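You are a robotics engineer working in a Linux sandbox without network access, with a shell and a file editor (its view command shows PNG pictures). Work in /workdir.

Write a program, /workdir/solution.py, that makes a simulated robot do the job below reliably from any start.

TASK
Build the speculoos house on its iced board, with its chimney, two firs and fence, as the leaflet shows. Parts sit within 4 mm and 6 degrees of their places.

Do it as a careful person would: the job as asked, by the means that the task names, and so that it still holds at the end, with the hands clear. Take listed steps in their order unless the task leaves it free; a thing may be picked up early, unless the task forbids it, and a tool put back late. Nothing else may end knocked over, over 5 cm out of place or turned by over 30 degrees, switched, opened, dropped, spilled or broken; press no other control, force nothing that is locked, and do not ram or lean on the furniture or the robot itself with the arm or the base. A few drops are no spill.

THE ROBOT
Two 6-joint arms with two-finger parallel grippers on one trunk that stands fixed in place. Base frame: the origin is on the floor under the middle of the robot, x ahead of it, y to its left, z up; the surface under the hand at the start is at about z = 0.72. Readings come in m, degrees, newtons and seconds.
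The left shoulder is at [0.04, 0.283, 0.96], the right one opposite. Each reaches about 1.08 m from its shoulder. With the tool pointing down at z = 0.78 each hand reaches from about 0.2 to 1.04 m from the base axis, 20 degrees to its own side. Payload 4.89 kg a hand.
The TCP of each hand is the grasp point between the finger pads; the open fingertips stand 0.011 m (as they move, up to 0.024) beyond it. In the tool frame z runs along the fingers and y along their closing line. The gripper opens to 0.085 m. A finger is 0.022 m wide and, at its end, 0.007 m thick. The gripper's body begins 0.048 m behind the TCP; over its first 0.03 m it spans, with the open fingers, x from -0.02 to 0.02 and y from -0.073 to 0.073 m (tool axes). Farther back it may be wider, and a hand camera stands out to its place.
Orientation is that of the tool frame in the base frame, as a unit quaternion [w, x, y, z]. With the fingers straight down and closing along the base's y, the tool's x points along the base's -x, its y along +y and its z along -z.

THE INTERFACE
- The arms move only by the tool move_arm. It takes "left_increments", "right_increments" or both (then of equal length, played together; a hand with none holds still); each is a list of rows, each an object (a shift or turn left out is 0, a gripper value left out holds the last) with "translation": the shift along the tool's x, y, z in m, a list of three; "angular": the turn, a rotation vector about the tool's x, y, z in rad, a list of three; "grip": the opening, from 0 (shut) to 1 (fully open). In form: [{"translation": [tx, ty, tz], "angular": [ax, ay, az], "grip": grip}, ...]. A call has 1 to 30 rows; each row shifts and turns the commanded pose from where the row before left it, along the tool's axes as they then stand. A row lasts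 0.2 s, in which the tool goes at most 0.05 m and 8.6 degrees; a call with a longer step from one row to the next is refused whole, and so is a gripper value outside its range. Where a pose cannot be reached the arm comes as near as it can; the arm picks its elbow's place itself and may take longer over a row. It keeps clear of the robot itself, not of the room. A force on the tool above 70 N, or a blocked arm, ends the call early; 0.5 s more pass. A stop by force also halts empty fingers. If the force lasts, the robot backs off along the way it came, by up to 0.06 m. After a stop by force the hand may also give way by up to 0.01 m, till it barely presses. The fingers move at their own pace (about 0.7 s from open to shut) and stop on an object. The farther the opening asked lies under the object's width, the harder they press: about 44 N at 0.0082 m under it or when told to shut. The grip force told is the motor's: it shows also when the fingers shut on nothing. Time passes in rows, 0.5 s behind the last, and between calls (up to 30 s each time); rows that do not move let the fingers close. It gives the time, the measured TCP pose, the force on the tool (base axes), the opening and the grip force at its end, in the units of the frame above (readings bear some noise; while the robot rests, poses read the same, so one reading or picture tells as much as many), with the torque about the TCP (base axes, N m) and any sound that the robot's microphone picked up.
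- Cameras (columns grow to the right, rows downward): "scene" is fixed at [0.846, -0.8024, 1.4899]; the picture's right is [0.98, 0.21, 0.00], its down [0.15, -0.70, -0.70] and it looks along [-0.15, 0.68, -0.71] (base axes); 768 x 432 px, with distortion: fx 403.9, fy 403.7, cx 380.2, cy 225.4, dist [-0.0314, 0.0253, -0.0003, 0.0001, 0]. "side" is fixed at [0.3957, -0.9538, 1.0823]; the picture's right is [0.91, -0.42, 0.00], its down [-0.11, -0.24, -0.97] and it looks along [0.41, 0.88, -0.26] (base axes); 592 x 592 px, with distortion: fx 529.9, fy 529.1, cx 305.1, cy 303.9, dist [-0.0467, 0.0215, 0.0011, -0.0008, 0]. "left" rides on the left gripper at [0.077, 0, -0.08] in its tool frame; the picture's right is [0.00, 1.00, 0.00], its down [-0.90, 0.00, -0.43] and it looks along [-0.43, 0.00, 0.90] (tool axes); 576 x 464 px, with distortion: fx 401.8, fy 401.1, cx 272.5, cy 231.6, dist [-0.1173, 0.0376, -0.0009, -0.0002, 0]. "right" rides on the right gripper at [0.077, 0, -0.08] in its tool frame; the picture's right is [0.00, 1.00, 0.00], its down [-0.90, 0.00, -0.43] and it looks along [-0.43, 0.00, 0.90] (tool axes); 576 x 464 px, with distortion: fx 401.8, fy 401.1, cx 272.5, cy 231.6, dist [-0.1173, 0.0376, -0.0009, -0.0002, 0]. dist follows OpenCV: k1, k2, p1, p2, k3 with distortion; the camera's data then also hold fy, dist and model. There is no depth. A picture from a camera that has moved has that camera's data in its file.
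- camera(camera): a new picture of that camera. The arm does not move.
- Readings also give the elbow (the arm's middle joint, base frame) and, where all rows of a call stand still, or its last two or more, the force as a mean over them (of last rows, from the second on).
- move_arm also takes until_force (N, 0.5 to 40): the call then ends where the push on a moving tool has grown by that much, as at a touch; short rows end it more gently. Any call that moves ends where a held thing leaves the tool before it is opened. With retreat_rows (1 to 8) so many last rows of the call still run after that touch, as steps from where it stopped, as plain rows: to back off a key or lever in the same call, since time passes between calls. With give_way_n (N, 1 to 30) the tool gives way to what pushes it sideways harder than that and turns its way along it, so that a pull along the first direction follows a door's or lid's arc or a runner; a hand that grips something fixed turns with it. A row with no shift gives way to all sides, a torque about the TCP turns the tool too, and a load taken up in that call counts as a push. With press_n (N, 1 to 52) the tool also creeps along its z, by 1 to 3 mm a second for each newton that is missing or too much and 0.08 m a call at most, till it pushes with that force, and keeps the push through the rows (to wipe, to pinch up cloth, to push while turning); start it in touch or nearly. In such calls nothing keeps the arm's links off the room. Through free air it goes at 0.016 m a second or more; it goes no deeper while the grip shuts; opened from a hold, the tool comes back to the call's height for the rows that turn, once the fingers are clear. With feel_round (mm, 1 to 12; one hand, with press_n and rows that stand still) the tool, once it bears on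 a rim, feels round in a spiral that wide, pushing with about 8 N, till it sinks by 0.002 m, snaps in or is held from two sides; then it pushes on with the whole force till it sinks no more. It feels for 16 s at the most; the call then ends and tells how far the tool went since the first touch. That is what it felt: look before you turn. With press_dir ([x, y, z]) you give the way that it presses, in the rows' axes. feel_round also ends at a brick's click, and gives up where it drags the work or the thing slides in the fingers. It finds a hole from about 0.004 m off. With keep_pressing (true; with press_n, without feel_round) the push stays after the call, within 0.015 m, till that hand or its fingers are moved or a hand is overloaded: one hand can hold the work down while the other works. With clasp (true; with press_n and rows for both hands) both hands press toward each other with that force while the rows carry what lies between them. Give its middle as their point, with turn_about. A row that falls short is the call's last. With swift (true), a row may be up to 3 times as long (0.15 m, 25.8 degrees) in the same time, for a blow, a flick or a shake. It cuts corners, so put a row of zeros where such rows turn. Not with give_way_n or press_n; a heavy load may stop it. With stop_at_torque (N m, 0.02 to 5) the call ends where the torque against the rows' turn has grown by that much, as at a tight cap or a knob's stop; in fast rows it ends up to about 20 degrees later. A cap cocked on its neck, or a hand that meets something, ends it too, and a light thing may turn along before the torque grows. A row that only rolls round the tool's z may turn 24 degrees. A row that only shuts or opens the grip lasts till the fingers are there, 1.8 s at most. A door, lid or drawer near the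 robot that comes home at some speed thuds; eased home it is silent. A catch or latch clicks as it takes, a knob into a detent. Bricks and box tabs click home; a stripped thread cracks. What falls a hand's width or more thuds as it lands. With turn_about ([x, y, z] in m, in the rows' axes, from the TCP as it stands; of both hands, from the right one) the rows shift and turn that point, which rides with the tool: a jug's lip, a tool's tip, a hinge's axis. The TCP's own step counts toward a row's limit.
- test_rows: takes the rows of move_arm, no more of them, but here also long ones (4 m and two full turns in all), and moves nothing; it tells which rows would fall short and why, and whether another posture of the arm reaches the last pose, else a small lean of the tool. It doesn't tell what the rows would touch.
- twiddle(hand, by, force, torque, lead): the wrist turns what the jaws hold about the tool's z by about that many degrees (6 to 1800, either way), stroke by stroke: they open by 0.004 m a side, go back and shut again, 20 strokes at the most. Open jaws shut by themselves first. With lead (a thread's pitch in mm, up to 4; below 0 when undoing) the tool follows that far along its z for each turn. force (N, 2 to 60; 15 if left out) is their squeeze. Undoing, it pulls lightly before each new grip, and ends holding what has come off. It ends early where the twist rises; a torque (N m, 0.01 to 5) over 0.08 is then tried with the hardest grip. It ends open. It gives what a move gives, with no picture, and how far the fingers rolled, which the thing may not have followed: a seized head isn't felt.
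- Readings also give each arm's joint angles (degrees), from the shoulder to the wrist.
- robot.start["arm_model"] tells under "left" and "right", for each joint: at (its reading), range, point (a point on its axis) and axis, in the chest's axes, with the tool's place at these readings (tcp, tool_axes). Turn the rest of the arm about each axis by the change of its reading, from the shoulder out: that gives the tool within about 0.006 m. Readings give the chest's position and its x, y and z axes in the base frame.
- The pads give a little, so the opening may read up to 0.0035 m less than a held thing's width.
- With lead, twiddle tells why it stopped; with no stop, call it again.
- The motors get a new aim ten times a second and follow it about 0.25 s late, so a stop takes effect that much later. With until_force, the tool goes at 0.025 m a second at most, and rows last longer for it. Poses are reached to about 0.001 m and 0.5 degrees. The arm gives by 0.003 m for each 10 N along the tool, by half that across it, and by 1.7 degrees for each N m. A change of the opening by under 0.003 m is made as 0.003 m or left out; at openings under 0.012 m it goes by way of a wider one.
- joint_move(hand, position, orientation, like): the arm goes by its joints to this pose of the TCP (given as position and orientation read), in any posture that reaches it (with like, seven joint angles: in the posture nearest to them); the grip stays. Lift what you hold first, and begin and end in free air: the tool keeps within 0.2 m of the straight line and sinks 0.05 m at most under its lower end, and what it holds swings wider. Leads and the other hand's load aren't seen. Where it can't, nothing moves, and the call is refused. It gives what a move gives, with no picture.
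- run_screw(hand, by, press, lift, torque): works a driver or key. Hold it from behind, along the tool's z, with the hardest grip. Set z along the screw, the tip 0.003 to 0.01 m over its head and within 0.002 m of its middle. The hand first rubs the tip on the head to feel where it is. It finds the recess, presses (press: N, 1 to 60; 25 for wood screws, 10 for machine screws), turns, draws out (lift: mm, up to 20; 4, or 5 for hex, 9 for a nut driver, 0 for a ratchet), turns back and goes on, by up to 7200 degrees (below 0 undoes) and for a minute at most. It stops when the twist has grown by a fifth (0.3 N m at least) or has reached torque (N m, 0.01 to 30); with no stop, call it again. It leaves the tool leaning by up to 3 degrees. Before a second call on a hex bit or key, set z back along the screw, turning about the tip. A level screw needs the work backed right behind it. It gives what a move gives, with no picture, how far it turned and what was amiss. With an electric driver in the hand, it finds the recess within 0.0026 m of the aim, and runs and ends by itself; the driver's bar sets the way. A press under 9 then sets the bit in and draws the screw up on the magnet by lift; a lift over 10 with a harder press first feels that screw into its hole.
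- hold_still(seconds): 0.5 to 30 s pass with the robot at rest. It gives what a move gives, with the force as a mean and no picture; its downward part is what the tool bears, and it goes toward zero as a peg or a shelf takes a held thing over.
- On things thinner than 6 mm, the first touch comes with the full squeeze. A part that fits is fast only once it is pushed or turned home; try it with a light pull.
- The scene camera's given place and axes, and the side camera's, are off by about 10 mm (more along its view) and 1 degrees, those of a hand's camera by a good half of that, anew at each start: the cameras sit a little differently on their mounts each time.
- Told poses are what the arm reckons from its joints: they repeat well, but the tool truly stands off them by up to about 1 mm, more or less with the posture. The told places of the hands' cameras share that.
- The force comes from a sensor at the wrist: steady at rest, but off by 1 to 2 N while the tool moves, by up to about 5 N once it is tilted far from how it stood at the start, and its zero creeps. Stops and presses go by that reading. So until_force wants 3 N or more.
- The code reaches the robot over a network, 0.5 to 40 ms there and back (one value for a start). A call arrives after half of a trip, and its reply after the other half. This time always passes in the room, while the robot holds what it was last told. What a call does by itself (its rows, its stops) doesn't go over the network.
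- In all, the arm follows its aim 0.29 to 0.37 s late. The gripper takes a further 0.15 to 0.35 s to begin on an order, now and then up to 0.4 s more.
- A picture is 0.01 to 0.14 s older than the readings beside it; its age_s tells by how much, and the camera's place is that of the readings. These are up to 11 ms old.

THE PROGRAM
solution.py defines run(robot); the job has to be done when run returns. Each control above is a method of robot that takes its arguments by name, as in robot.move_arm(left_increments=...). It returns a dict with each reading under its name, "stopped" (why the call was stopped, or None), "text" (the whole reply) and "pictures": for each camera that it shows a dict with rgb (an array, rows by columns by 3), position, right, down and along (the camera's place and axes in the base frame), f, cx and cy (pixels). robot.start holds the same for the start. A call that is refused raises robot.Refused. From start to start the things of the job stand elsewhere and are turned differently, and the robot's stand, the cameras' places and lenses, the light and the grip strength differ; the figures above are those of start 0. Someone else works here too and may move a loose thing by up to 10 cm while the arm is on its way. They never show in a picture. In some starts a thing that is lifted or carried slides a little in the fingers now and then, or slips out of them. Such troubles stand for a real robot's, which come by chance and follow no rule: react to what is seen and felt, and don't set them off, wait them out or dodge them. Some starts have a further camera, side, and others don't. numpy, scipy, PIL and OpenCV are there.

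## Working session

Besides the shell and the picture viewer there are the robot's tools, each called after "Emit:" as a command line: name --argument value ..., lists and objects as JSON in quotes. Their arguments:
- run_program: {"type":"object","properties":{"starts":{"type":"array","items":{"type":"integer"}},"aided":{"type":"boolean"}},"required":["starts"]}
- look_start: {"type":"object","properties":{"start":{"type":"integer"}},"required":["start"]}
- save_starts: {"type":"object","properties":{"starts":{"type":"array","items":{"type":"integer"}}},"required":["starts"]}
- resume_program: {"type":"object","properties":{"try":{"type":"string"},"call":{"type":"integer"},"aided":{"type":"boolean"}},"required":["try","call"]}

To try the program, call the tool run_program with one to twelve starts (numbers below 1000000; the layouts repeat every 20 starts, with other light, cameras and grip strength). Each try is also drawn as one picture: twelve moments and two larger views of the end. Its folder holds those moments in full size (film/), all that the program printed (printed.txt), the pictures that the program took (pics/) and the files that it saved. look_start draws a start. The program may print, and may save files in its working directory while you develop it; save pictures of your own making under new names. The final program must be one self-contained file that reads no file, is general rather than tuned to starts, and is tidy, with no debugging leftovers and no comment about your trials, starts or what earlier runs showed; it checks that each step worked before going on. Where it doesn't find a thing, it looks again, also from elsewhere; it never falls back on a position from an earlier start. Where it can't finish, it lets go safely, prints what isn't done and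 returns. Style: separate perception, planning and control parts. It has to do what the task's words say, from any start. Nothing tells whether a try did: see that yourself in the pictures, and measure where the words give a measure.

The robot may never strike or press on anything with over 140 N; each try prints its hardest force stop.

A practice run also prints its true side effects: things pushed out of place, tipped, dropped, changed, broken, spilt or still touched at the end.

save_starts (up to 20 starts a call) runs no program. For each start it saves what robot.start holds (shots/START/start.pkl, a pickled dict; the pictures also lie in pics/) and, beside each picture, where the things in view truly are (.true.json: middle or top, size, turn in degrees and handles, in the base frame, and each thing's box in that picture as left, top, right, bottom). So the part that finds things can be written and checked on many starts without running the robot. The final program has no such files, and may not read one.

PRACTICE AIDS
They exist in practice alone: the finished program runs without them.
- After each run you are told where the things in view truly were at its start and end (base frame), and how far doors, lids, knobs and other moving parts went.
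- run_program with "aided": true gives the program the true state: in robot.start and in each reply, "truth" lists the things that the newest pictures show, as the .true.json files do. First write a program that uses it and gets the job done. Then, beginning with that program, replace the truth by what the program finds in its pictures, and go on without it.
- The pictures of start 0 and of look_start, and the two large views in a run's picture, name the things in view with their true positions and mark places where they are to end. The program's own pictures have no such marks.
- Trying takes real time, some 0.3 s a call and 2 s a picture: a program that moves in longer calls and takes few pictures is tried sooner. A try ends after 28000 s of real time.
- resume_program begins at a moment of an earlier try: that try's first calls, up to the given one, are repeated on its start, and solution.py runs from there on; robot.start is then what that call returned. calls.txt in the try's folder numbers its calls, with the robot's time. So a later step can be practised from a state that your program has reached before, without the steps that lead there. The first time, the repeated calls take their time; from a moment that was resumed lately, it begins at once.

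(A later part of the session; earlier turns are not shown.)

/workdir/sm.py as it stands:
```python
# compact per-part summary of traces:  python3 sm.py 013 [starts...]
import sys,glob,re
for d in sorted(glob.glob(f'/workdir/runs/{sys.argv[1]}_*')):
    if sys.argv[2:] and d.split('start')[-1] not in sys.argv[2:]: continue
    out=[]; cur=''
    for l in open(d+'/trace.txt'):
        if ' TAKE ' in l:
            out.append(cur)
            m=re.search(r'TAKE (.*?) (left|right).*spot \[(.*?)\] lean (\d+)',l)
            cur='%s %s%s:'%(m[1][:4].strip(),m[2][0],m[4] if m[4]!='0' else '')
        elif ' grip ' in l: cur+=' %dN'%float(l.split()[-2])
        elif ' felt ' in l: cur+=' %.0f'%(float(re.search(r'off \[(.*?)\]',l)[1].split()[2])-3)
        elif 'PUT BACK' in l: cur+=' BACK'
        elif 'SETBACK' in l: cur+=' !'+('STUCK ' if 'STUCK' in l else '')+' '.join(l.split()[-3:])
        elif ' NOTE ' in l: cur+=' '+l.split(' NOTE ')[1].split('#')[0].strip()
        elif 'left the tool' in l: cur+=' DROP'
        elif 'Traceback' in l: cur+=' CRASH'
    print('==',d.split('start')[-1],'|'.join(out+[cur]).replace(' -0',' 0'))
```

Emit:
run_program --starts '[104,105,107,111,113,116,117,118,106,108,110,112]' --aided true

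```text
start 104: the program ran to its end; ended at 1899 s after 1399 calls; force stops 0; side effects: none; picture: runs/014_start104/film.png
truly, at the start (base frame, m): iced cake board middle [0.603, -0.03, 0.731], turned 86.0 degrees; door gable middle [0.734, 0.268, 0.791], turned -89.0 degrees; window gable middle [0.784, 0.269, 0.791], turned -89.0 degrees; biscuit side wall middle [0.684, 0.267, 0.767], turned -89.0 degrees; biscuit fence middle [0.578, 0.31, 0.749], turned -89.0 degrees; biscuit roof half middle [0.617, -0.393, 0.741], turned -86.0 degrees; forked fir half middle [0.675, -0.284, 0.766], turned -86.0 degrees; pointed fir half middle [0.775, -0.278, 0.773], turned -86.0 degrees; biscuit side wall middle [0.634, 0.266, 0.767], turned -89.0 degrees; biscuit fence middle [0.58, 0.218, 0.749], turned -89.0 degrees; biscuit roof half middle [0.747, -0.385, 0.741], turned -86.0 degrees; forked fir half middle [0.625, -0.287, 0.766], turned -86.0 degrees; pointed fir half middle [0.725, -0.281, 0.773], turned -86.0 degrees; biscuit chimney middle [0.482, -0.322, 0.742], turned -47.0 degrees; biscuit roof rack middle [0.679, -0.339, 0.731], turned -86.0 degrees; biscuit wall rack middle [0.679, 0.267, 0.731], turned -89.0 degrees
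truly, at the end (base frame, m): iced cake board middle [0.603, -0.03, 0.731], turned 86.0 degrees; door gable middle [0.616, -0.032, 0.794], turned -94.0 degrees; window gable middle [0.535, -0.027, 0.794], turned -94.0 degrees; biscuit side wall middle [0.572, -0.071, 0.77], turned -3.0 degrees; biscuit fence middle [0.579, 0.31, 0.749], turned -89.0 degrees; biscuit roof half middle [0.572, -0.071, 0.835], turned -93.0 degrees; forked fir half middle [0.579, 0.089, 0.769], turned 87.0 degrees; pointed fir half middle [0.577, 0.09, 0.776], turned -3.0 degrees; biscuit side wall middle [0.579, 0.013, 0.77], turned -3.0 degrees; biscuit fence middle [0.581, 0.218, 0.749], turned -89.0 degrees; biscuit roof half middle [0.577, 0.013, 0.835], turned 86.0 degrees; forked fir half middle [0.596, -0.148, 0.769], turned 86.0 degrees; pointed fir half middle [0.596, -0.148, 0.776], turned -4.0 degrees; biscuit chimney middle [0.576, -0.028, 0.873], turned -93.0 degrees; yellow t-shirt middle [0.661, 0.505, 0.755], its own corners (two of the hem, then the upper outer ends) [[0.574, 0.484, 0.729], [0.655, 0.469, 0.722], [0.739, 0.434, 0.721], [0.62, 0.589, 0.727]], the middle of its top edge [0.746, 0.54, 0.731], 21% lying open
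Stopped, because the pointed fir could not be built in. Not built in: pointed fir, fence.
cpu 174 s, robot 1899 s, 216 pictures

start 105: the program ran to its end; ended at 1493 s after 1043 calls; force stops 0; side effects: none; picture: runs/014_start105/film.png
truly, at the start (base frame, m): iced cake board middle [0.577, -0.195, 0.731], turned 0.0 degrees; door gable middle [0.724, 0.167, 0.791], turned -90.0 degrees; window gable middle [0.774, 0.167, 0.791], turned -90.0 degrees; biscuit side wall middle [0.674, 0.166, 0.767], turned -90.0 degrees; biscuit fence middle [0.569, 0.212, 0.749], turned -90.0 degrees; biscuit roof half middle [0.546, -0.481, 0.741], turned -110.0 degrees; forked fir half middle [0.667, -0.379, 0.766], turned -91.0 degrees; pointed fir half middle [0.767, -0.381, 0.773], turned -91.0 degrees; biscuit side wall middle [0.624, 0.166, 0.767], turned -90.0 degrees; biscuit fence middle [0.569, 0.12, 0.749], turned -90.0 degrees; biscuit roof half middle [0.767, -0.491, 0.741], turned 5.0 degrees; forked fir half middle [0.617, -0.378, 0.766], turned -91.0 degrees; pointed fir half middle [0.717, -0.38, 0.773], turned -91.0 degrees; biscuit chimney middle [0.532, -0.361, 0.746], turned -14.0 degrees; biscuit roof rack middle [0.666, -0.434, 0.731], turned -91.0 degrees; biscuit wall rack middle [0.669, 0.166, 0.731], turned -90.0 degrees
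truly, at the end (base frame, m): iced cake board middle [0.577, -0.195, 0.731], turned 0.0 degrees; door gable middle [0.577, -0.207, 0.794], turned 0.0 degrees; window gable middle [0.576, -0.127, 0.794], turned 1.0 degrees; biscuit side wall middle [0.62, -0.167, 0.77], turned -89.0 degrees; biscuit fence middle [0.64, -0.272, 0.752], turned -179.0 degrees; biscuit roof half middle [0.534, -0.166, 0.835], turned -179.0 degrees; forked fir half middle [0.695, -0.164, 0.769], turned 1.0 degrees; pointed fir half middle [0.696, -0.163, 0.776], turned 90.0 degrees; biscuit side wall middle [0.534, -0.167, 0.77], turned -89.0 degrees; biscuit fence middle [0.517, -0.273, 0.752], turned 0.0 degrees; biscuit roof half middle [0.619, -0.166, 0.835], turned 1.0 degrees; forked fir half middle [0.46, -0.195, 0.769], turned 0.0 degrees; pointed fir half middle [0.46, -0.195, 0.776], turned 90.0 degrees; biscuit chimney middle [0.576, -0.166, 0.873], turned 1.0 degrees; yellow t-shirt middle [0.661, 0.405, 0.755], its own corners (two of the hem, then the upper outer ends) [[0.574, 0.384, 0.729], [0.655, 0.369, 0.722], [0.739, 0.334, 0.721], [0.62, 0.489, 0.727]], the middle of its top edge [0.746, 0.44, 0.731], 21% lying open

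cpu 79 s, robot 1493 s, 147 pictures

start 107: the program ran to its end; ended at 1065 s after 742 calls; force stops 0; side effects: none; picture: runs/014_start107/film.png
truly, at the start (base frame, m): iced cake board middle [0.753, 0.065, 0.731], turned -83.0 degrees; door gable middle [0.877, 0.35, 0.791], turned -90.0 degrees; window gable middle [0.927, 0.35, 0.791], turned -90.0 degrees; biscuit side wall middle [0.827, 0.35, 0.767], turned -90.0 degrees; biscuit fence middle [0.722, 0.396, 0.749], turned -90.0 degrees; biscuit roof half middle [0.755, -0.302, 0.741], turned -93.0 degrees; forked fir half middle [0.825, -0.201, 0.766], turned -93.0 degrees; pointed fir half middle [0.925, -0.205, 0.773], turned -93.0 degrees; biscuit side wall middle [0.777, 0.35, 0.767], turned -90.0 degrees; biscuit fence middle [0.722, 0.304, 0.749], turned -90.0 degrees; biscuit roof half middle [0.885, -0.309, 0.741], turned -93.0 degrees; forked fir half middle [0.775, -0.198, 0.766], turned -93.0 degrees; pointed fir half middle [0.875, -0.203, 0.773], turned -93.0 degrees; biscuit chimney middle [0.739, -0.192, 0.751], turned 26.0 degrees; biscuit wall rack middle [0.822, 0.35, 0.731], turned -90.0 degrees; biscuit roof rack middle [0.823, -0.255, 0.731], turned -93.0 degrees
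truly, at the end (base frame, m): iced cake board middle [0.753, 0.065, 0.731], turned -83.0 degrees; door gable middle [0.741, 0.063, 0.794], turned 96.0 degrees; window gable middle [0.821, 0.073, 0.794], turned 96.0 degrees; biscuit side wall middle [0.785, 0.025, 0.77], turned -173.0 degrees; biscuit fence middle [0.684, -0.005, 0.752], turned -83.0 degrees; biscuit roof half middle [0.776, 0.11, 0.835], turned 97.0 degrees; forked fir half middle [0.74, 0.182, 0.769], turned -83.0 degrees; pointed fir half middle [0.796, -0.049, 0.776], turned -173.0 degrees; biscuit side wall middle [0.777, 0.11, 0.771], turned -173.0 degrees; biscuit fence middle [0.669, 0.117, 0.752], turned 97.0 degrees; biscuit roof half middle [0.785, 0.026, 0.835], turned -83.0 degrees; forked fir half middle [0.797, -0.049, 0.769], turned -83.0 degrees; pointed fir half middle [0.74, 0.182, 0.776], turned -173.0 degrees; biscuit chimney middle [0.781, 0.068, 0.873], turned 97.0 degrees

cpu 53 s, robot 1065 s, 111 pictures

start 111: the program ran to its end; ended at 1141 s after 796 calls; force stops 0; side effects: none; picture: runs/014_start111/film.png
truly, at the start (base frame, m): iced cake board middle [0.783, -0.089, 0.731], turned -99.0 degrees; door gable middle [0.823, 0.222, 0.791], turned -85.0 degrees; window gable middle [0.873, 0.227, 0.791], turned -85.0 degrees; biscuit side wall middle [0.773, 0.217, 0.767], turned -85.0 degrees; biscuit fence middle [0.664, 0.254, 0.749], turned -85.0 degrees; biscuit roof half middle [0.603, -0.451, 0.739], turned 121.0 degrees; forked fir half middle [0.772, -0.34, 0.766], turned -90.0 degrees; pointed fir half middle [0.872, -0.34, 0.773], turned -90.0 degrees; biscuit side wall middle [0.723, 0.213, 0.767], turned -85.0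 degrees; biscuit fence middle [0.673, 0.162, 0.749], turned -85.0 degrees; biscuit roof half middle [0.753, -0.484, 0.741], turned 96.0 degrees; forked fir half middle [0.722, -0.34, 0.766], turned -90.0 degrees; pointed fir half middle [0.822, -0.34, 0.773], turned -90.0 degrees; biscuit chimney middle [0.657, -0.306, 0.751], turned -113.0 degrees; biscuit roof rack middle [0.772, -0.395, 0.731], turned -90.0 degrees; biscuit wall rack middle [0.768, 0.217, 0.731], turned -85.0 degrees
truly, at the end (base frame, m): iced cake board middle [0.782, -0.089, 0.731], turned -99.0 degrees; door gable middle [0.771, -0.088, 0.794], turned -99.0 degrees; window gable middle [0.85, -0.1, 0.794], turned -99.0 degrees; biscuit side wall middle [0.818, -0.052, 0.77], turned -8.0 degrees; biscuit fence middle [0.696, -0.139, 0.752], turned -99.0 degrees; biscuit roof half middle [0.816, -0.052, 0.835], turned 81.0 degrees; forked fir half middle [0.8, 0.028, 0.769], turned 81.0 degrees; pointed fir half middle [0.795, -0.211, 0.776], turned -8.0 degrees; biscuit side wall middle [0.803, -0.135, 0.77], turned 171.0 degrees; biscuit fence middle [0.714, -0.017, 0.752], turned -99.0 degrees; biscuit roof half middle [0.805, -0.135, 0.835], turned -99.0 degrees; forked fir half middle [0.795, -0.21, 0.769], turned 82.0 degrees; pointed fir half middle [0.799, 0.027, 0.776], turned -8.0 degrees; biscuit chimney middle [0.809, -0.093, 0.873], turned -99.0 degrees

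cpu 59 s, robot 1141 s, 117 pictures

start 113: the program ran to its end; ended at 1403 s after 969 calls; force stops 0; side effects: none; picture: runs/014_start113/film.png
truly, at the start (base frame, m): iced cake board middle [0.678, 0.013, 0.731], turned -94.0 degrees; door gable middle [0.726, 0.304, 0.791], turned -94.0 degrees; window gable middle [0.775, 0.301, 0.791], turned -94.0 degrees; biscuit side wall middle [0.676, 0.307, 0.767], turned -94.0 degrees; biscuit fence middle [0.574, 0.36, 0.749], turned -94.0 degrees; biscuit roof half middle [0.514, -0.364, 0.739], turned -29.0 degrees; forked fir half middle [0.669, -0.239, 0.766], turned -86.0 degrees; pointed fir half middle [0.769, -0.232, 0.773], turned -86.0 degrees; biscuit side wall middle [0.626, 0.311, 0.767], turned -94.0 degrees; biscuit fence middle [0.568, 0.268, 0.749], turned -94.0 degrees; biscuit roof half middle [0.742, -0.339, 0.741], turned -86.0 degrees; forked fir half middle [0.619, -0.243, 0.766], turned -86.0 degrees; pointed fir half middle [0.719, -0.235, 0.773], turned -86.0 degrees; biscuit chimney middle [0.553, -0.208, 0.751], turned 70.0 degrees; biscuit roof rack middle [0.673, -0.294, 0.731], turned -86.0 degrees; biscuit wall rack middle [0.671, 0.308, 0.731], turned -94.0 degrees
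truly, at the end (base frame, m): iced cake board middle [0.678, 0.013, 0.731], turned -94.0 degrees; door gable middle [0.666, 0.013, 0.794], turned 86.0 degrees; window gable middle [0.746, 0.008, 0.794], turned 86.0 degrees; biscuit side wall middle [0.704, -0.032, 0.77], turned 176.0 degrees; biscuit fence middle [0.605, 0.081, 0.752], turned 86.0 degrees; biscuit roof half middle [0.709, 0.053, 0.835], turned 86.0 degrees; forked fir half middle [0.686, 0.13, 0.769], turned -94.0 degrees; pointed fir half middle [0.685, 0.131, 0.776], turned 176.0 degrees; biscuit side wall middle [0.709, 0.052, 0.77], turned 176.0 degrees; biscuit fence middle [0.595, -0.043, 0.752], turned 86.0 degrees; biscuit roof half middle [0.703, -0.031, 0.835], turned -94.0 degrees; forked fir half middle [0.699, -0.107, 0.769], turned -94.0 degrees; pointed fir half middle [0.698, -0.106, 0.776], turned 175.0 degrees; biscuit chimney middle [0.706, 0.011, 0.873], turned 86.0 degrees; yellow t-shirt middle [0.661, 0.555, 0.755], its own corners (two of the hem, then the upper outer ends) [[0.574, 0.534, 0.729], [0.655, 0.519, 0.722], [0.739, 0.484, 0.721], [0.62, 0.639, 0.727]], the middle of its top edge [0.746, 0.59, 0.731], 21% lying open; red napkin middle [0.648, -0.522, 0.736], its own corners [[0.632, -0.458, 0.722], [0.589, -0.554, 0.74], [0.631, -0.661, 0.716], [0.744, -0.5, 0.721]], 32% lying open

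cpu 66 s, robot 1403 s, 132 pictures

start 116: the program ran to its end; ended at 1128 s after 793 calls; force stops 0; side effects: none; picture: runs/014_start116/film.png
truly, at the start (base frame, m): iced cake board middle [0.751, 0.04, 0.731], turned 177.0 degrees; door gable middle [0.875, 0.351, 0.791], turned -82.0 degrees; window gable middle [0.924, 0.358, 0.791], turned -82.0 degrees; biscuit side wall middle [0.825, 0.345, 0.767], turned -82.0 degrees; biscuit fence middle [0.715, 0.376, 0.749], turned -82.0 degrees; biscuit roof half middle [0.653, -0.288, 0.739], turned -103.0 degrees; forked fir half middle [0.819, -0.175, 0.766], turned -92.0 degrees; pointed fir half middle [0.919, -0.178, 0.773], turned -92.0 degrees; biscuit side wall middle [0.776, 0.338, 0.767], turned -82.0 degrees; biscuit fence middle [0.727, 0.285, 0.749], turned -82.0 degrees; biscuit roof half middle [0.907, -0.304, 0.741], turned -14.0 degrees; forked fir half middle [0.769, -0.174, 0.766], turned -92.0 degrees; pointed fir half middle [0.869, -0.177, 0.773], turned -92.0 degrees; biscuit chimney middle [0.716, -0.172, 0.751], turned -92.0 degrees; biscuit wall rack middle [0.82, 0.344, 0.731], turned -82.0 degrees; biscuit roof rack middle [0.817, -0.23, 0.731], turned -92.0 degrees
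truly, at the end (base frame, m): iced cake board middle [0.751, 0.04, 0.731], turned 177.0 degrees; door gable middle [0.751, 0.052, 0.794], turned -4.0 degrees; window gable middle [0.746, -0.028, 0.794], turned -4.0 degrees; biscuit side wall middle [0.79, 0.008, 0.77], turned -94.0 degrees; biscuit fence middle [0.817, 0.114, 0.752], turned -4.0 degrees; biscuit roof half middle [0.706, 0.017, 0.835], turned 176.0 degrees; forked fir half middle [0.63, 0.017, 0.769], turned 176.0 degrees; pointed fir half middle [0.868, 0.033, 0.776], turned -94.0 degrees; biscuit side wall middle [0.704, 0.016, 0.771], turned -94.0 degrees; biscuit fence middle [0.693, 0.122, 0.752], turned -4.0 degrees; biscuit roof half middle [0.79, 0.011, 0.835], turned -4.0 degrees; forked fir half middle [0.869, 0.033, 0.769], turned 176.0 degrees; pointed fir half middle [0.631, 0.017, 0.776], turned -94.0 degrees; biscuit chimney middle [0.748, 0.012, 0.873], turned -4.0 degrees

cpu 54 s, robot 1128 s, 118 pictures

start 117: the program ran to its end; ended at 978 s after 682 calls; force stops 0; side effects: none; picture: runs/014_start117/film.png
truly, at the start (base frame, m): iced cake board middle [0.846, -0.079, 0.731], turned -87.0 degrees; door gable middle [0.877, 0.2, 0.791], turned -90.0 degrees; window gable middle [0.927, 0.2, 0.791], turned -90.0 degrees; biscuit side wall middle [0.827, 0.2, 0.767], turned -90.0 degrees; biscuit fence middle [0.722, 0.246, 0.749], turned -90.0 degrees; biscuit roof half middle [0.7, -0.456, 0.741], turned 105.0 degrees; forked fir half middle [0.822, -0.34, 0.766], turned -90.0 degrees; pointed fir half middle [0.922, -0.34, 0.773], turned -90.0 degrees; biscuit side wall middle [0.777, 0.2, 0.767], turned -90.0 degrees; biscuit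 fence middle [0.722, 0.154, 0.749], turned -90.0 degrees; biscuit roof half middle [0.961, -0.496, 0.741], turned 178.0 degrees; forked fir half middle [0.772, -0.34, 0.766], turned -90.0 degrees; pointed fir half middle [0.872, -0.34, 0.773], turned -90.0 degrees; biscuit chimney middle [0.729, -0.325, 0.751], turned 41.0 degrees; biscuit roof rack middle [0.822, -0.395, 0.731], turned -90.0 degrees
truly, at the end (base frame, m): iced cake board middle [0.846, -0.08, 0.731], turned -87.0 degrees; door gable middle [0.834, -0.081, 0.794], turned -87.0 degrees; window gable middle [0.915, -0.077, 0.794], turned -87.0 degrees; biscuit side wall middle [0.872, -0.036, 0.77], turned 3.0 degrees; biscuit fence middle [0.765, -0.021, 0.752], turned -88.0 degrees; biscuit roof half middle [0.872, -0.037, 0.835], turned 93.0 degrees; forked fir half middle [0.841, 0.038, 0.769], turned 93.0 degrees; pointed fir half middle [0.882, -0.195, 0.776], turned 3.0 degrees; biscuit side wall middle [0.877, -0.122, 0.77], turned -177.0 degrees; biscuit fence middle [0.771, -0.146, 0.752], turned -87.0 degrees; biscuit roof half middle [0.876, -0.121, 0.835], turned -87.0 degrees; forked fir half middle [0.882, -0.195, 0.769], turned 93.0 degrees; pointed fir half middle [0.842, 0.038, 0.776], turned 2.0 degrees; biscuit chimney middle [0.874, -0.079, 0.873], turned 93.0 degrees

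cpu 49 s, robot 978 s, 98 pictures

start 118: the program ran to its end; ended at 1084 s after 748 calls; force stops 0; side effects: none; picture: runs/014_start118/film.png
truly, at the start (base frame, m): iced cake board middle [0.701, 0.014, 0.731], turned -91.0 degrees; door gable middle [0.719, 0.315, 0.791], turned -88.0 degrees; window gable middle [0.769, 0.317, 0.791], turned -88.0 degrees; biscuit side wall middle [0.67, 0.313, 0.767], turned -88.0 degrees; biscuit fence middle [0.563, 0.354, 0.749], turned -88.0 degrees; biscuit roof half middle [0.607, -0.345, 0.741], turned -90.0 degrees; forked fir half middle [0.672, -0.24, 0.766], turned -90.0 degrees; pointed fir half middle [0.772, -0.24, 0.773], turned -90.0 degrees; biscuit side wall middle [0.62, 0.311, 0.767], turned -88.0 degrees; biscuit fence middle [0.567, 0.263, 0.749], turned -88.0 degrees; biscuit roof half middle [0.737, -0.345, 0.741], turned -90.0 degrees; forked fir half middle [0.622, -0.24, 0.766], turned -90.0 degrees; pointed fir half middle [0.722, -0.24, 0.773], turned -90.0 degrees; biscuit chimney middle [0.435, -0.289, 0.742], turned -30.0 degrees; biscuit roof rack middle [0.672, -0.295, 0.731], turned -90.0 degrees; biscuit wall rack middle [0.665, 0.313, 0.731], turned -88.0 degrees
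truly, at the end (base frame, m): iced cake board middle [0.701, 0.014, 0.731], turned -91.0 degrees; door gable middle [0.689, 0.014, 0.794], turned -90.0 degrees; window gable middle [0.769, 0.014, 0.794], turned -90.0 degrees; biscuit side wall middle [0.73, -0.03, 0.77], turned 180.0 degrees; biscuit fence middle [0.622, -0.047, 0.752], turned 90.0 degrees; biscuit roof half middle [0.729, 0.056, 0.835], turned 90.0 degrees; forked fir half middle [0.729, -0.104, 0.769], turned -91.0 degrees; pointed fir half middle [0.729, -0.103, 0.776], turned 179.0 degrees; biscuit side wall middle [0.73, 0.056, 0.77], turned 0.0 degrees; biscuit fence middle [0.624, 0.076, 0.757], turned -90.0 degrees; biscuit roof half middle [0.729, -0.028, 0.835], turned -90.0 degrees; forked fir half middle [0.701, 0.132, 0.769], turned -90.0 degrees; pointed fir half middle [0.701, 0.132, 0.776], turned -180.0 degrees; biscuit chimney middle [0.729, 0.014, 0.873], turned 90.0 degrees; yellow t-shirt middle [0.661, 0.555, 0.755], its own corners (two of the hem, then the upper outer ends) [[0.574, 0.534, 0.729], [0.655, 0.519, 0.722], [0.739, 0.484, 0.721], [0.62, 0.639, 0.727]], the middle of its top edge [0.746, 0.59, 0.731], 21% lying open; red napkin middle [0.648, -0.522, 0.736], its own corners [[0.632, -0.458, 0.722], [0.589, -0.554, 0.74], [0.631, -0.661, 0.716], [0.744, -0.5, 0.721]], 32% lying open

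cpu 59 s, robot 1084 s, 112 pictures

start 106: the program ran to its end; ended at 1119 s after 773 calls; force stops 0; side effects: none; picture: runs/014_start106/film.png
truly, at the start (base frame, m): iced cake board middle [0.721, -0.03, 0.731], turned -85.0 degrees; door gable middle [0.771, 0.265, 0.791], turned -86.0 degrees; window gable middle [0.82, 0.269, 0.791], turned -86.0 degrees; biscuit side wall middle [0.721, 0.261, 0.767], turned -86.0 degrees; biscuit fence middle [0.613, 0.299, 0.749], turned -86.0 degrees; biscuit roof half middle [0.599, -0.428, 0.741], turned 162.0 degrees; forked fir half middle [0.717, -0.306, 0.766], turned -91.0 degrees; pointed fir half middle [0.817, -0.308, 0.773], turned -91.0 degrees; biscuit side wall middle [0.671, 0.257, 0.767], turned -86.0 degrees; biscuit fence middle [0.62, 0.207, 0.749], turned -86.0 degrees; biscuit roof half middle [0.762, -0.422, 0.741], turned 12.0 degrees; forked fir half middle [0.667, -0.305, 0.766], turned -91.0 degrees; pointed fir half middle [0.767, -0.307, 0.773], turned -91.0 degrees; biscuit chimney middle [0.579, -0.29, 0.746], turned -38.0 degrees; biscuit roof rack middle [0.716, -0.361, 0.731], turned -91.0 degrees; biscuit wall rack middle [0.716, 0.261, 0.731], turned -86.0 degrees
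truly, at the end (base frame, m): iced cake board middle [0.721, -0.03, 0.731], turned -85.0 degrees; door gable middle [0.708, -0.031, 0.794], turned -86.0 degrees; window gable middle [0.789, -0.024, 0.794], turned -85.0 degrees; biscuit side wall middle [0.746, 0.015, 0.77], turned 5.0 degrees; biscuit fence middle [0.648, -0.099, 0.752], turned -85.0 degrees; biscuit roof half middle [0.753, -0.07, 0.835], turned -85.0 degrees; forked fir half middle [0.76, -0.146, 0.769], turned 95.0 degrees; pointed fir half middle [0.709, 0.088, 0.776], turned 5.0 degrees; biscuit side wall middle [0.753, -0.07, 0.77], turned 5.0 degrees; biscuit fence middle [0.638, 0.024, 0.752], turned -85.0 degrees; biscuit roof half middle [0.744, 0.014, 0.835], turned 95.0 degrees; forked fir half middle [0.71, 0.086, 0.769], turned 95.0 degrees; pointed fir half middle [0.76, -0.145, 0.776], turned 5.0 degrees; biscuit chimney middle [0.748, -0.028, 0.873], turned 95.0 degrees

cpu 54 s, robot 1119 s, 117 pictures

start 108: the program ran to its end; ended at 998 s after 686 calls; force stops 0; side effects: none; picture: runs/014_start108/film.png
truly, at the start (base frame, m): iced cake board middle [0.681, -0.099, 0.731], turned -90.0 degrees; door gable middle [0.724, 0.188, 0.791], turned -91.0 degrees; window gable middle [0.774, 0.187, 0.791], turned -91.0 degrees; biscuit side wall middle [0.674, 0.19, 0.767], turned -91.0 degrees; biscuit fence middle [0.57, 0.238, 0.749], turned -91.0 degrees; biscuit roof half middle [0.602, -0.47, 0.741], turned -82.0 degrees; forked fir half middle [0.671, -0.339, 0.766], turned -88.0 degrees; pointed fir half middle [0.771, -0.336, 0.773], turned -88.0 degrees; biscuit side wall middle [0.624, 0.191, 0.767], turned -91.0 degrees;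 biscuit fence middle [0.568, 0.146, 0.749], turned -91.0 degrees; biscuit roof half middle [0.79, -0.453, 0.741], turned -15.0 degrees; forked fir half middle [0.621, -0.341, 0.766], turned -88.0 degrees; pointed fir half middle [0.721, -0.338, 0.773], turned -88.0 degrees; biscuit chimney middle [0.573, -0.312, 0.751], turned 145.0 degrees; biscuit wall rack middle [0.669, 0.19, 0.731], turned -91.0 degrees; biscuit roof rack middle [0.673, -0.394, 0.731], turned -88.0 degrees
truly, at the end (base frame, m): iced cake board middle [0.681, -0.099, 0.731], turned -90.0 degrees; door gable middle [0.67, -0.099, 0.794], turned -90.0 degrees; window gable middle [0.749, -0.098, 0.794], turned -90.0 degrees; biscuit side wall middle [0.709, -0.055, 0.77], turned 1.0 degrees; biscuit fence middle [0.604, -0.162, 0.752], turned -90.0 degrees; biscuit roof half middle [0.709, -0.056, 0.835], turned 91.0 degrees; forked fir half middle [0.711, -0.217, 0.769], turned 91.0 degrees; pointed fir half middle [0.712, -0.218, 0.776], turned 0.0 degrees; biscuit side wall middle [0.71, -0.141, 0.77], turned 0.0 degrees; biscuit fence middle [0.603, -0.037, 0.752], turned -90.0 degrees; biscuit roof half middle [0.709, -0.141, 0.835], turned -89.0 degrees; forked fir half middle [0.68, 0.019, 0.769], turned 90.0 degrees; pointed fir half middle [0.681, 0.019, 0.776], turned 0.0 degrees; biscuit chimney middle [0.709, -0.099, 0.873], turned -89.0 degrees; yellow t-shirt middle [0.661, 0.455, 0.755], its own corners (two of the hem, then the upper outer ends) [[0.574, 0.434, 0.729], [0.655, 0.419, 0.722], [0.739, 0.384, 0.721], [0.62, 0.539, 0.727]], the middle of its top edge [0.746, 0.49, 0.731], 21% lying open

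cpu 48 s, robot 998 s, 101 pictures

start 110: the program ran to its end; ended at 914 s after 629 calls; force stops 0; side effects: none; picture: runs/014_start110/film.png
truly, at the start (base frame, m): iced cake board middle [0.631, 0.056, 0.731], turned 89.0 degrees; door gable middle [0.721, 0.362, 0.791], turned -91.0 degrees; window gable middle [0.771, 0.361, 0.791], turned -91.0 degrees; biscuit side wall middle [0.671, 0.364, 0.767], turned -91.0 degrees; biscuit fence middle [0.567, 0.412, 0.749], turned -91.0 degrees; biscuit roof half middle [0.524, -0.324, 0.74], turned -79.0 degrees; forked fir half middle [0.672, -0.19, 0.766], turned -90.0 degrees; pointed fir half middle [0.772, -0.19, 0.773], turned -90.0 degrees; biscuit side wall middle [0.621, 0.365, 0.767], turned -91.0 degrees; biscuit fence middle [0.565, 0.32, 0.749], turned -91.0 degrees; biscuit roof half middle [0.769, -0.305, 0.741], turned -164.0 degrees; forked fir half middle [0.622, -0.19, 0.766], turned -90.0 degrees; pointed fir half middle [0.722, -0.19, 0.773], turned -90.0 degrees; biscuit chimney middle [0.583, -0.175, 0.751], turned -22.0 degrees; biscuit wall rack middle [0.666, 0.364, 0.731], turned -91.0 degrees; biscuit roof rack middle [0.672, -0.245, 0.731], turned -90.0 degrees
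truly, at the end (base frame, m): iced cake board middle [0.631, 0.056, 0.731], turned 89.0 degrees; door gable middle [0.643, 0.057, 0.794], turned 89.0 degrees; window gable middle [0.563, 0.058, 0.794], turned 89.0 degrees; biscuit side wall middle [0.604, 0.1, 0.77], turned 179.0 degrees; biscuit fence middle [0.71, 0.115, 0.752], turned 89.0 degrees; biscuit roof half middle [0.604, 0.1, 0.835], turned 89.0 degrees; forked fir half middle [0.604, 0.176, 0.769], turned -91.0 degrees; pointed fir half middle [0.604, 0.175, 0.776], turned 179.0 degrees; biscuit side wall middle [0.602, 0.014, 0.77], turned 179.0 degrees; biscuit fence middle [0.708, -0.008, 0.752], turned 88.0 degrees; biscuit roof half middle [0.603, 0.015, 0.835], turned -91.0 degrees; forked fir half middle [0.628, -0.061, 0.769], turned -91.0 degrees; pointed fir half middle [0.628, -0.062, 0.776], turned 179.0 degrees; biscuit chimney middle [0.603, 0.057, 0.873], turned 89.0 degrees; yellow t-shirt middle [0.661, 0.605, 0.755], its own corners (two of the hem, then the upper outer ends) [[0.574, 0.584, 0.729], [0.655, 0.569, 0.722], [0.739, 0.534, 0.721], [0.62, 0.689, 0.727]], the middle of its top edge [0.746, 0.64, 0.731], 21% lying open; red napkin middle [0.648, -0.472, 0.736], its own corners [[0.632, -0.408, 0.722], [0.589, -0.504, 0.74], [0.631, -0.611, 0.716], [0.744, -0.45, 0.721]], 32% lying open

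cpu 46 s, robot 914 s, 98 pictures

start 112: the program ran to its end; ended at 1299 s after 910 calls; force stops 0; side effects: none; picture: runs/014_start112/film.png
truly, at the start (base frame, m): iced cake board middle [0.757, -0.048, 0.731], turned -92.0 degrees; door gable middle [0.779, 0.279, 0.791], turned -86.0 degrees; window gable middle [0.829, 0.283, 0.791], turned -86.0 degrees; biscuit side wall middle [0.73, 0.275, 0.767], turned -86.0 degrees; biscuit fence middle [0.621, 0.313, 0.749], turned -86.0 degrees; biscuit roof half middle [0.668, -0.42, 0.741], turned 110.0 degrees; forked fir half middle [0.719, -0.29, 0.766], turned -90.0 degrees; pointed fir half middle [0.819, -0.289, 0.773], turned -90.0 degrees; biscuit side wall middle [0.68, 0.271, 0.767], turned -86.0 degrees; biscuit fence middle [0.629, 0.221, 0.749], turned -86.0 degrees; biscuit roof half middle [0.859, -0.413, 0.741], turned 96.0 degrees; forked fir half middle [0.669, -0.29, 0.766], turned -90.0 degrees; pointed fir half middle [0.769, -0.289, 0.773], turned -90.0 degrees; biscuit chimney middle [0.626, -0.254, 0.751], turned 20.0 degrees; biscuit roof rack middle [0.72, -0.345, 0.731], turned -90.0 degrees; biscuit wall rack middle [0.725, 0.274, 0.731], turned -86.0 degrees
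truly, at the end (base frame, m): iced cake board middle [0.757, -0.048, 0.731], turned -92.0 degrees; door gable middle [0.745, -0.049, 0.794], turned -91.0 degrees; window gable middle [0.825, -0.051, 0.794], turned -91.0 degrees; biscuit side wall middle [0.785, -0.007, 0.77], turned -2.0 degrees; biscuit fence middle [0.678, -0.108, 0.752], turned -92.0 degrees; biscuit roof half middle [0.784, -0.008, 0.835], turned 88.0 degrees; forked fir half middle [0.783, -0.167, 0.769], turned -92.0 degrees; pointed fir half middle [0.761, 0.069, 0.776], turned -2.0 degrees; biscuit side wall middle [0.784, -0.092, 0.77], turned -2.0 degrees; biscuit fence middle [0.681, 0.016, 0.752], turned -92.0 degrees; biscuit roof half middle [0.786, -0.092, 0.835], turned -92.0 degrees; forked fir half middle [0.761, 0.069, 0.769], turned -92.0 degrees; pointed fir half middle [0.783, -0.167, 0.776], turned -2.0 degrees; biscuit chimney middle [0.785, -0.05, 0.873], turned 88.0 degrees

cpu 61 s, robot 1299 s, 133 pictures
```

```bash
cd /workdir && cp -r src keep/src_014 && python3 sm.py 014
```

```text
== 104 |door l: 9N 2|wind l: 8N 2|side l: 38N 36 36 0 found|side l: 8N 0|roof r: 17N 0|roof r: 16N 2|chim r: 18N DROP !of the fingers found unfound unfound found !to its place|chim r90: 13N handover|chim l: 16N 3|fork r: 10N 11|fork r: 41N 9|poin r: 9N -1|poin r: 40N 1 unfound found !not sit right|poin l120: unfound unfound unfound unfound !it had been|poin l120: unfound unfound unfound unfound !it had been|poin l120: found !it had been|poin l: unfound found !it had been|poin l120: unfound unfound found !it had been|poin r: unfound unfound unfound unfound !it had been|poin r: unfound unfound unfound unfound !it had been|poin r: unfound unfound unfound unfound !it had been|poin r: !the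 measured one !the measured one !the measured one !the measured one !the measured one !the measured one !the measured one !the measured one !the measured one !the measured one !the measured one !the measured one !the measured one !the measured one !the measured one !the measured one !the measured one !the measured one !the measured one|poin r: unfound unfound unfound unfound !it had been !STUCK be built in
== 105 |door l: 9N 9 !not sit right|door r: 9N 1|wind l: 32N 7|side l: 9N 0|side l: 30N DROP !of the fingers found|side r90: 6N handover|side l: 37N 36 0|roof r: 10N 0|roof r: 11N DROP !of the fingers found|roof r: 11N 0|chim r: 11N 3|fork r: 7N 8|fork r: 33N 6|poin r: 10N 10|poin r: 8N 24 23 24 24 23 !not go in BACK|fork r: 6N 1|poin r: 32N 0|fenc r: 9N 7 !not sit right|fenc l: 10N 7|fenc r: 8N -1
== 106 |door l: 38N 10 !not sit right|door r: 44N 6 !not sit right|door r: 8N 5 !not sit right|door r: 5N 1|wind l: 38N 0|side l: 9N 1|side l: 9N 2|roof r20: 18N 0|roof r: 18N 0|chim r: 19N 2|fork r: 39N 0|fork r: 12N 1|poin r: 39N 1|poin r: 40N 0|fenc l: 40N 10|fenc l: 38N 1
== 107 |door l: 24N 9 !not sit right|door l: 7N 0|wind l: 24N 0|side l: 6N 1|side l: 7N 36 1|roof r30: 16N 0|roof r: 10N 0|chim r: 11N 1|fork r10: 24N 0|fork r: 25N -1|poin r10: 23N 1|poin r: 25N 0|fenc l: 7N 2 !not sit right|fenc l: 25N 8|fenc l: 5N 5
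== 108 |door l: 31N DROP !not come free|door l: 35N 2|wind l: 9N 12|side l: 8N 0|side l: 10N 1|roof r: 14N -2|roof r: 16N 0|chim r: 14N 6|fork r: 32N 8|fork r: 9N 0|poin r: 10N 2|poin r: 33N 0|fenc l: 31N 0|fenc l: 8N 0
== 110 |door l: 11N 8|wind l: 9N 4|side l: 37N 0|side l: 8N 0|roof r10: 12N -1|roof r: 12N 0|chim r: 13N 3|fork r: 10N 1|fork r: 8N 5|poin r: 6N 2|poin r: 12N 2|fenc l: 40N -1|fenc l: 9N -2
== 111 |door l: 21N 1|wind l40: 22N 7 !not sit right|wind r: 23N 6|side r10: 6N 14 15 14|side l10: 7N 2|roof r30: 9N -2|roof r: 10N 0|chim r: 9N 2|fork r: 5N 8|fork r: 6N 4|poin r: 21N 2|poin r: 22N 10|fenc l: found !it had been|fenc l: 5N 10|fenc l: 21N 8 !not sit right|fenc r: 4N 7
== 112 |door l: 7N 1|wind l10: 6N 9 !not sit right|wind r: 9N 13 !not sit right|wind r: 9N 1|side l10: 9N 1|side l: 9N 2|roof r30: 10N 1|roof r: 12N 2|chim r: 11N 2|fork r: 7N 9|fork r: 10N 10|poin r: 6N 2|poin r: 10N 35 33 28 28 28 !not go in BACK|poin r: 10N 0|fenc l: 5N -1|fenc l: 5N 7 !not sit right|fenc r: 8N 4 !not sit right|fenc r: 34N 0
== 113 |door l: 10N 10 !not sit right|door r: 9N 1|wind l: 8N 7 !not sit right|wind r: 41N 2|side l: 40N 23 23 23 23 23 !not go in BACK|side l: 10N 23 24 1|side l: 46N 37 2|roof l: 16N 2|roof r: 16N 0|chim r: 17N 2|fork r: 11N 0|fork r: 12N 0|poin r: 41N 2|poin r: 10N 0|fenc l: 11N 6 !not sit right|fenc l: 9N 7 !not sit right|fenc r: 10N 1|fenc l: 12N 9
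== 116 |door l: 31N 6|wind l: 29N 1|side l: 31N 2|side l: 31N 1|roof r40: 17N 0|roof r: 15N 0|chim r: 15N 1|fork r10: 31N 8|fork r: 31N 0|poin r20: 29N 0|poin r: 30N 1|fenc l: 32N 3|fenc l: 32N 11 !not sit right|fenc l: 5N 25 24 25 25 25 !not go in BACK|fenc l: 5N 8 !not sit right|fenc l: 5N 0
== 117 |door l10: 5N 1|wind l50: 6N 8|side r20: 6N 0|side l20: 4N 0|roof r30: 14N 0|roof r10: 7N 0|chim r: 8N 2|fork r10: 4N 0|fork r: 22N 2|poin r: 7N 1|poin r: 24N 1|fenc r: 5N 11|fenc l: 5N 0
== 118 |door l: 10N 2|wind l: 39N 0|side l: 10N 1|side l: 38N 39 39 39 39 39 !not go in BACK|side l: 6N 6|roof r30: 17N 0|roof r: 15N -2|chim r: 16N 1|fork r: 11N 1|fork r: 8N 0|poin r: 9N 1|poin r: 39N 0|fenc l: 39N 12 !not sit right|fenc l: found !it had been|fenc l: 10N 1
```

```bash
cd /workdir && grep -n "TAKE fence" runs/014_start118/trace.txt | head -1 | cut -d: -f1 | xargs -I{} tail -n +{} runs/014_start118/trace.txt | cut -c1-200
```

```text
 906.9 TAKE fence left [565.5 261.5 730.4] y-87.5 t[ 0. -0.] spot [-18.   0.  30.] lean 0 w7
 916.4    measure fence [91] [-0.9  1.9  0.1] [0.  0.  0.6] 167/198 err [0. 0. 1.] tilt 0/0 yaw 1
 919.5    measure fence [92] [ 1.1 -0.2  0.2] [-0.  -0.   0.2] 139/177 err [ 0. -1.  2.] tilt 0/0 yaw 1
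 919.5    measure fence [91, 92] [-0.5 -0.9  2. ] [0.  0.  0.7] 254/302 err [-1.  1.  3.] tilt 0/0 yaw 2
 930.9    grip True 5.3 mm 39.3 N
 932.3    TRUE in hand fence [-0.9  0.   3.5 -0. ]
 938.5    measure board [93] [1.1 2.6 1.7] [ 0.  -0.   0.6] 458/724 
 942.2    measure board [94] [ 0.1  0.9 -0.1] [-0.   0.   0.1] 298/478 
 942.2    held fence 94 [0.1 1.4 0. ] [-0.  -0.   0.2] 42/58
 947.9    felt off [ 0.2 -0.3 14.6] dF [ 0.4  0.7 -0.5] sq 38.1
 958.1    measure board [95, 96] [-1.1 -1.3 -1.3] [-0.  -0.  -0.5] 232/233 
 958.1    measure fence [95, 96] [ 0.8 -0.8 10. ] [ 1.1 -6.8  1.5] 196/273 err [-1.  2.  5.] tilt 7/8 yaw 1
 958.1 SETBACK Setback the fence does not sit right
 958.1 TAKE fence left [623.1  75.5 742.2] y-88.8 t[6.8 1. ] spot [-18.   0.  30.] lean 0 w7
 973.2    measure board [97, 98] [0.  0.3 0.3] [-0. -0.  0.] 291/291 
 973.2    measure fence [97, 98] [ 2.6  1.7 -4.6] [-0.9 -1.6 -0.7] 242/333 err [ 1. -1.  1.] tilt 8/8 yaw 0
 976.9    measure fence [99] [-5.3 -0.6 -4.5] [-0.3  8.3 -0.5] 96/181 err [ 0.  1. -4.] tilt 0/8 yaw -0
 996.6 NOTE found # fence [100, 101, 102] [624.2  76.2 732.4] y-90.2 t[ 0. -0.] seated err [ 0.  0. -5.] tilt 0/8 yaw -0
 996.6 SETBACK Setback the fence was not where it had been
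 996.6 TAKE fence left [561.2 353.7 730.8] y-87.2 t[ 0. -0.] spot [-18.   0.  30.] lean 0 w7
1009.7    measure fence [103] [ 0.2  2.1 -0. ] [ 0.   0.  -0.1] 169/179 err [ 0. -0.  2.] tilt 0/0 yaw 1
1012.8    measure fence [104] [ 0.9  0.4 -0.3] [-0.  -0.   0.2] 172/224 err [ 1. -1.  1.] tilt 0/0 yaw 1
1012.8    measure fence [103, 104] [-0.2  0.4 -1. ] [-0.  0.  0.] 302/391 err [ 1. -0.  1.] tilt 0/0 yaw 1
1021.6    grip True 6.7 mm 10.0 N
1023.2    TRUE in hand fence [-0.3  0.   0.5 -0.1]
1033.0    measure board [105] [ 0.1 -1.5 -0.5] [0.  0.  0.2] 125/125 
1036.5    measure board [106] [0.5 0.3 2.6] [-0.  0.  0.] 214/447 
1036.5    held fence 106 [-0.1 -1.1  0. ] [ 0.  -0.   0.2] 95/140
1044.8    felt off [0.3 0.1 3.7] dF [-0.1  0.9 -0.1] sq 10.3
1056.4    measure board [107, 108] [-0.4  0.   0.4] [ 0. -0.  0.] 236/241 
1056.4    measure fence [107, 108] [0.9 1.1 2.3] [-0.  -0.   0.7] 250/308 err [-1.  0.  3.] tilt 0/0 yaw 1
1056.4 PLACED
1056.4 INSPECT
1072.7    measure board [109, 110, 111] [ 0.8  0.6 -0.4] [ 0.   0.  -0.1] 865/871 
1072.7    measure pointed fir [109, 110, 111] [ 0.8 -0.7  0.1] [ 0.1  0.2 -0.5] 423/632 err [ 1. -1.  0.] tilt 0/0 yaw 0
1072.7    review [109, 110, 111] missed [] seated 13
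```

```bash
cd /workdir && grep -n "TAKE pointed" runs/014_start104/trace.txt | head -1 | cut -d: -f1 | xargs -I{} tail -n +{} runs/014_start104/trace.txt | cut -c1-220 | head -70; grep "measured one" runs/014_start104/trace.txt | head -2
```

```text
 914.4 TAKE pointed fir right [ 773.8 -279.2  728.9] y-86.3 t[-0.  0.] spot [18.  0. 52.] lean 0 w7
 924.2    measure pointed fir [96] [-0.5  0.3 -0.5] [-0.  -0.  -0.1] 238/311 err [-1. -1. -1.] tilt 0/0 yaw -0
 927.5    measure pointed fir [97] [ 0.2 -0.   0.3] [-0.  -0.  -0.2] 108/110 err [-1. -1. -0.] tilt 0/0 yaw -1
 927.5    measure pointed fir [96, 97] [0.1 0.  0.1] [ 0.   0.  -0.1] 359/418 err [-1. -1. -0.] tilt 0/0 yaw -0
 935.4    grip True 6.8 mm 9.1 N
 937.0    TRUE in hand pointed fir [ 1.3  0.4 -0.3 -0.1]
 946.1    measure board [98] [0.  0.2 0.4] [-0. -0.  0.] 172/172 
 950.6    measure board [99] [0.1 0.8 1.1] [-0.  -0.   0.3] 386/549 
 950.6    held pointed fir 99 [-0.3 -1.  -0. ] [0.  0.  0.1] 50/64
 969.3    felt off [-0.4  0.3  1.6] dF [-0.1 -0.4  0.6] sq 9.7
 979.4    measure board [100, 101] [ 0.2 -1.1 -1.7] [ 0.   0.  -0.3] 190/190 
 979.4    measure pointed fir [100, 101] [-2.6  0.1  0.4] [-0.1 -0.2  0.1] 265/318 err [-0. -1. -1.] tilt 0/0 yaw -0
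 979.4 PLACED
 979.4 TAKE pointed fir right [ 723.9 -282.2  728.8] y-86.7 t[-0.  0.] spot [18.  0. 52.] lean 0 w7
 990.8    measure pointed fir [102] [-0.3  0.3 -0.1] [-0.  -0.   0.3] 268/337 err [-1. -1. -0.] tilt 0/0 yaw -0
 994.9    measure pointed fir [103] [ 0.4 -0.1 -0.1] [ 0.   0.  -0.1] 111/112 err [-1. -1. -0.] tilt 0/0 yaw -0
 994.9    measure pointed fir [102, 103] [-0.  -0.1  0.3] [-0.  0. -0.] 378/438 err [-1. -1.  0.] tilt 0/0 yaw -0
1003.4    grip True 5.6 mm 40.3 N
1005.0    TRUE in hand pointed fir [ 1.1  0.5  0.1 -0.1]
1011.5    measure board [104] [0.1 0.9 0.4] [ 0.  -0.  -0.1] 139/139 
1014.9    measure board [105] [ 0.1 -0.4  0.1] [ 0. -0. -0.] 108/108 
1014.9    held pointed fir 105 [-0.  -0.5 -0. ] [0. 0. 0.] 37/58
1032.7    felt off [ 0.8 -0.1  3.9] dF [0.4 0.1 0. ] sq 39.4
1043.2    measure board [106, 107] [ 0.1  0.1 -0.6] [-0.  -0.   0.1] 183/183 
1043.2    measure pointed fir [106, 107] [ 0.4 -0.   0.8] [-0.3  0.2  0.7] 172/313 err [-1. -0. -0.] tilt 0/0 yaw 1
1059.2 NOTE unfound # pointed fir [108, 109, 110] [ 594.4 -148.5  731. ] y-3.6 t[-0.  0.] seated err [-2. -1. -1.] tilt 0/0 yaw 0
1075.4 NOTE found # pointed fir [111, 112, 113] [361.1 -83.7 875.7] y-150.0 t[-42.3  43.6]  err [-227. -133.   88.] tilt 106/0 yaw 33
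1075.4 SETBACK Setback the pointed fir does not sit right
1088.9 TAKE pointed fir left [361.1 -83.7 875.7] y-150.0 t[-42.3  43.6] spot [-3.  0. 15.] lean 120 w7
1100.9    measure pointed fir [114, 115] [0. 0. 0.] [0. 0. 0.] 0/617 err [-227. -133.   88.] tilt 106/0 yaw 33
1117.0 NOTE unfound # pointed fir [116, 117, 118] [361.1 -83.7 875.7] y-150.0 t[-42.3  43.6]  err [-227. -133.   88.] tilt 106/0 yaw 33
1136.6 NOTE unfound # pointed fir [119, 120, 121] [361.1 -83.7 875.7] y-150.0 t[-42.3  43.6]  err [-227. -133.   88.] tilt 106/0 yaw 33
1163.2 NOTE unfound # pointed fir [122, 123, 124] [361.1 -83.7 875.7] y-150.0 t[-42.3  43.6]  err [-227. -133.   88.] tilt 106/0 yaw 33
1182.8 NOTE unfound # pointed fir [125, 126, 127] [361.1 -83.7 875.7] y-150.0 t[-42.3  43.6]  err [-227. -133.   88.] tilt 106/0 yaw 33
1182.8 SETBACK Setback the pointed fir was not where it had been
1195.8 TAKE pointed fir left [361.1 -83.7 875.7] y-150.0 t[-42.3  43.6] spot [-3.  0. 15.] lean 120 w7
1214.2    measure pointed fir [128, 129] [0. 0. 0.] [0. 0. 0.] 0/617 err [-227. -133.   88.] tilt 106/0 yaw 33
1229.6 NOTE unfound # pointed fir [130, 131, 132] [361.1 -83.7 875.7] y-150.0 t[-42.3  43.6]  err [-227. -133.   88.] tilt 106/0 yaw 33
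1248.2 NOTE unfound # pointed fir [133, 134, 135] [361.1 -83.7 875.7] y-150.0 t[-42.3  43.6]  err [-227. -133.   88.] tilt 106/0 yaw 33
1276.1 NOTE unfound # pointed fir [136, 137, 138] [361.1 -83.7 875.7] y-150.0 t[-42.3  43.6]  err [-227. -133.   88.] tilt 106/0 yaw 33
1295.4 NOTE unfound # pointed fir [139, 140, 141] [361.1 -83.7 875.7] y-150.0 t[-42.3  43.6]  err [-227. -133.   88.] tilt 106/0 yaw 33
1295.4 SETBACK Setback the pointed fir was not where it had been
1306.9 TAKE pointed fir left [361.1 -83.7 875.7] y-150.0 t[-42.3  43.6] spot [-3.  0. 15.] lean 120 w7
1322.7    measure pointed fir [142, 143] [0. 0. 0.] [0. 0. 0.] 0/618 err [-227. -133.   88.] tilt 106/0 yaw 33
1336.9 NOTE found # pointed fir [144, 145, 146] [ 216.9 -195.1  735. ] y-105.5 t[-18.8   0.4]  err [-383.  -61.    1.] tilt 19/0 yaw 79
1336.9 SETBACK Setback the pointed fir was not where it had been
1336.9 TAKE pointed fir left [ 216.9 -195.1  735. ] y-105.5 t[-18.8   0.4] spot [18.  0. 52.] lean 0 w7
1344.3    short ['left hand out of reach, approached as far as the arm can: row 15 (row 15: the arm would meet the other arm; short by 0.015 m and 6.0 degrees)']
1345.3    MISSED pose by [68.4 92.8 29.8] [ 12.4  -0.9 -48.5]
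1346.1    short ['left hand out of reach, approached as far as the arm can: row 1 (row 1: the arm would meet the other arm; short by 0.017 m and 7.0 degrees)']
1347.1    MISSED pose by [ 92.5  93.3 -41.2] [ 12.4  -0.9 -48.5]
1350.0    short ['left hand out of reach, approached as far as the arm can: row 1 (row 1: the arm would meet the other arm; short by 0.013 m and 6.0 degrees)']
1352.0    MISSED pose by [ 66.5 -56.   29.3] [ 12.1  -1.  -47.5]
1352.8    short ['left hand out of reach, approached as far as the arm can: row 1 (row 1: the arm would meet the other arm; short by 0.013 m and 7.0 degrees)']
1353.8    MISSED pose by [ 90.6 -55.6 -41.7] [ 12.1  -0.8 -47.5]
1355.8    measure pointed fir [147, 148] [-4.3 13.3  0.8] [ 8.1  5.4 -1.1] 44/124 err [-376.  -62.    1.] tilt 25/0 yaw 78
1360.2    MISSED pose by [ 0.7 -3.8 -2.1] [ 0.1 -0.1  0.4]
1362.5    short ['left hand out of reach, approached as far as the arm can: row 3 (row 3: the arm would meet the other arm; short by 0.01 m and 5.0 degrees)']
1364.5    MISSED pose by [-68.    5.3   5.3] [ 1.1 17.1 35.2]
1370.5 NOTE unfound # pointed fir [149, 150, 151] [ 216.9 -195.1  735. ] y-105.5 t[-18.8   0.4]  err [-383.  -61.    1.] tilt 19/0 yaw 79
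1385.2    short ['left hand out of reach, approached as far as the arm can: row 7 (row 7: the arm would meet the other arm; short by 0.022 m and 6.0 degrees)']
1386.3    MISSED pose by [-46.6   5.8   2. ] [-2.2  5.2 11.8]
1388.1    short ['left hand out of reach, approached as far as the arm can: row 1 (row 1: the arm would meet the other arm; short by 0.011 m and 5.0 degrees)']
1389.1    MISSED pose by [ 46.9 126.5  50.9] [ -0.9 -18.8  56.5]
1390.1 NOTE found # pointed fir [152, 153, 154] [157.8  68.1 845.5] y-99.9 t[ 41.3 -11. ]  err [-413.  -51.   37.] tilt 137/0 yaw 83
1390.1 SETBACK Setback the pointed fir was not where it had been
1390.1 TAKE pointed fir left [157.8  68.1 845.5] y-99.9 t[ 41.3 -11. ] spot [ 3. -0. 15.] lean 120 w7
1401.7    short ['left hand out of reach, approached as far as the arm can: row 2 (row 2: the arm would meet the other arm; short by 0.018 m and 5.0 degrees)']
1403.8    MISSED pose by [-203.3   76.5  -49.2] [ 20.7  -1.9 -68.2]
1404.6    short ['left hand out of reach, approached as far as the arm can: row 1 (row 1: the arm would meet the other arm; short by 0.023 m and 7.0 degrees)']
 548.4    stop stopped in row 5 (right hand): the held thing left the tool; the commanded pose is now the measured one
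1781.5    stop stopped in row 1 (left hand): the arm was blocked (arm near the other arm); the commanded pose is now the measured one
```

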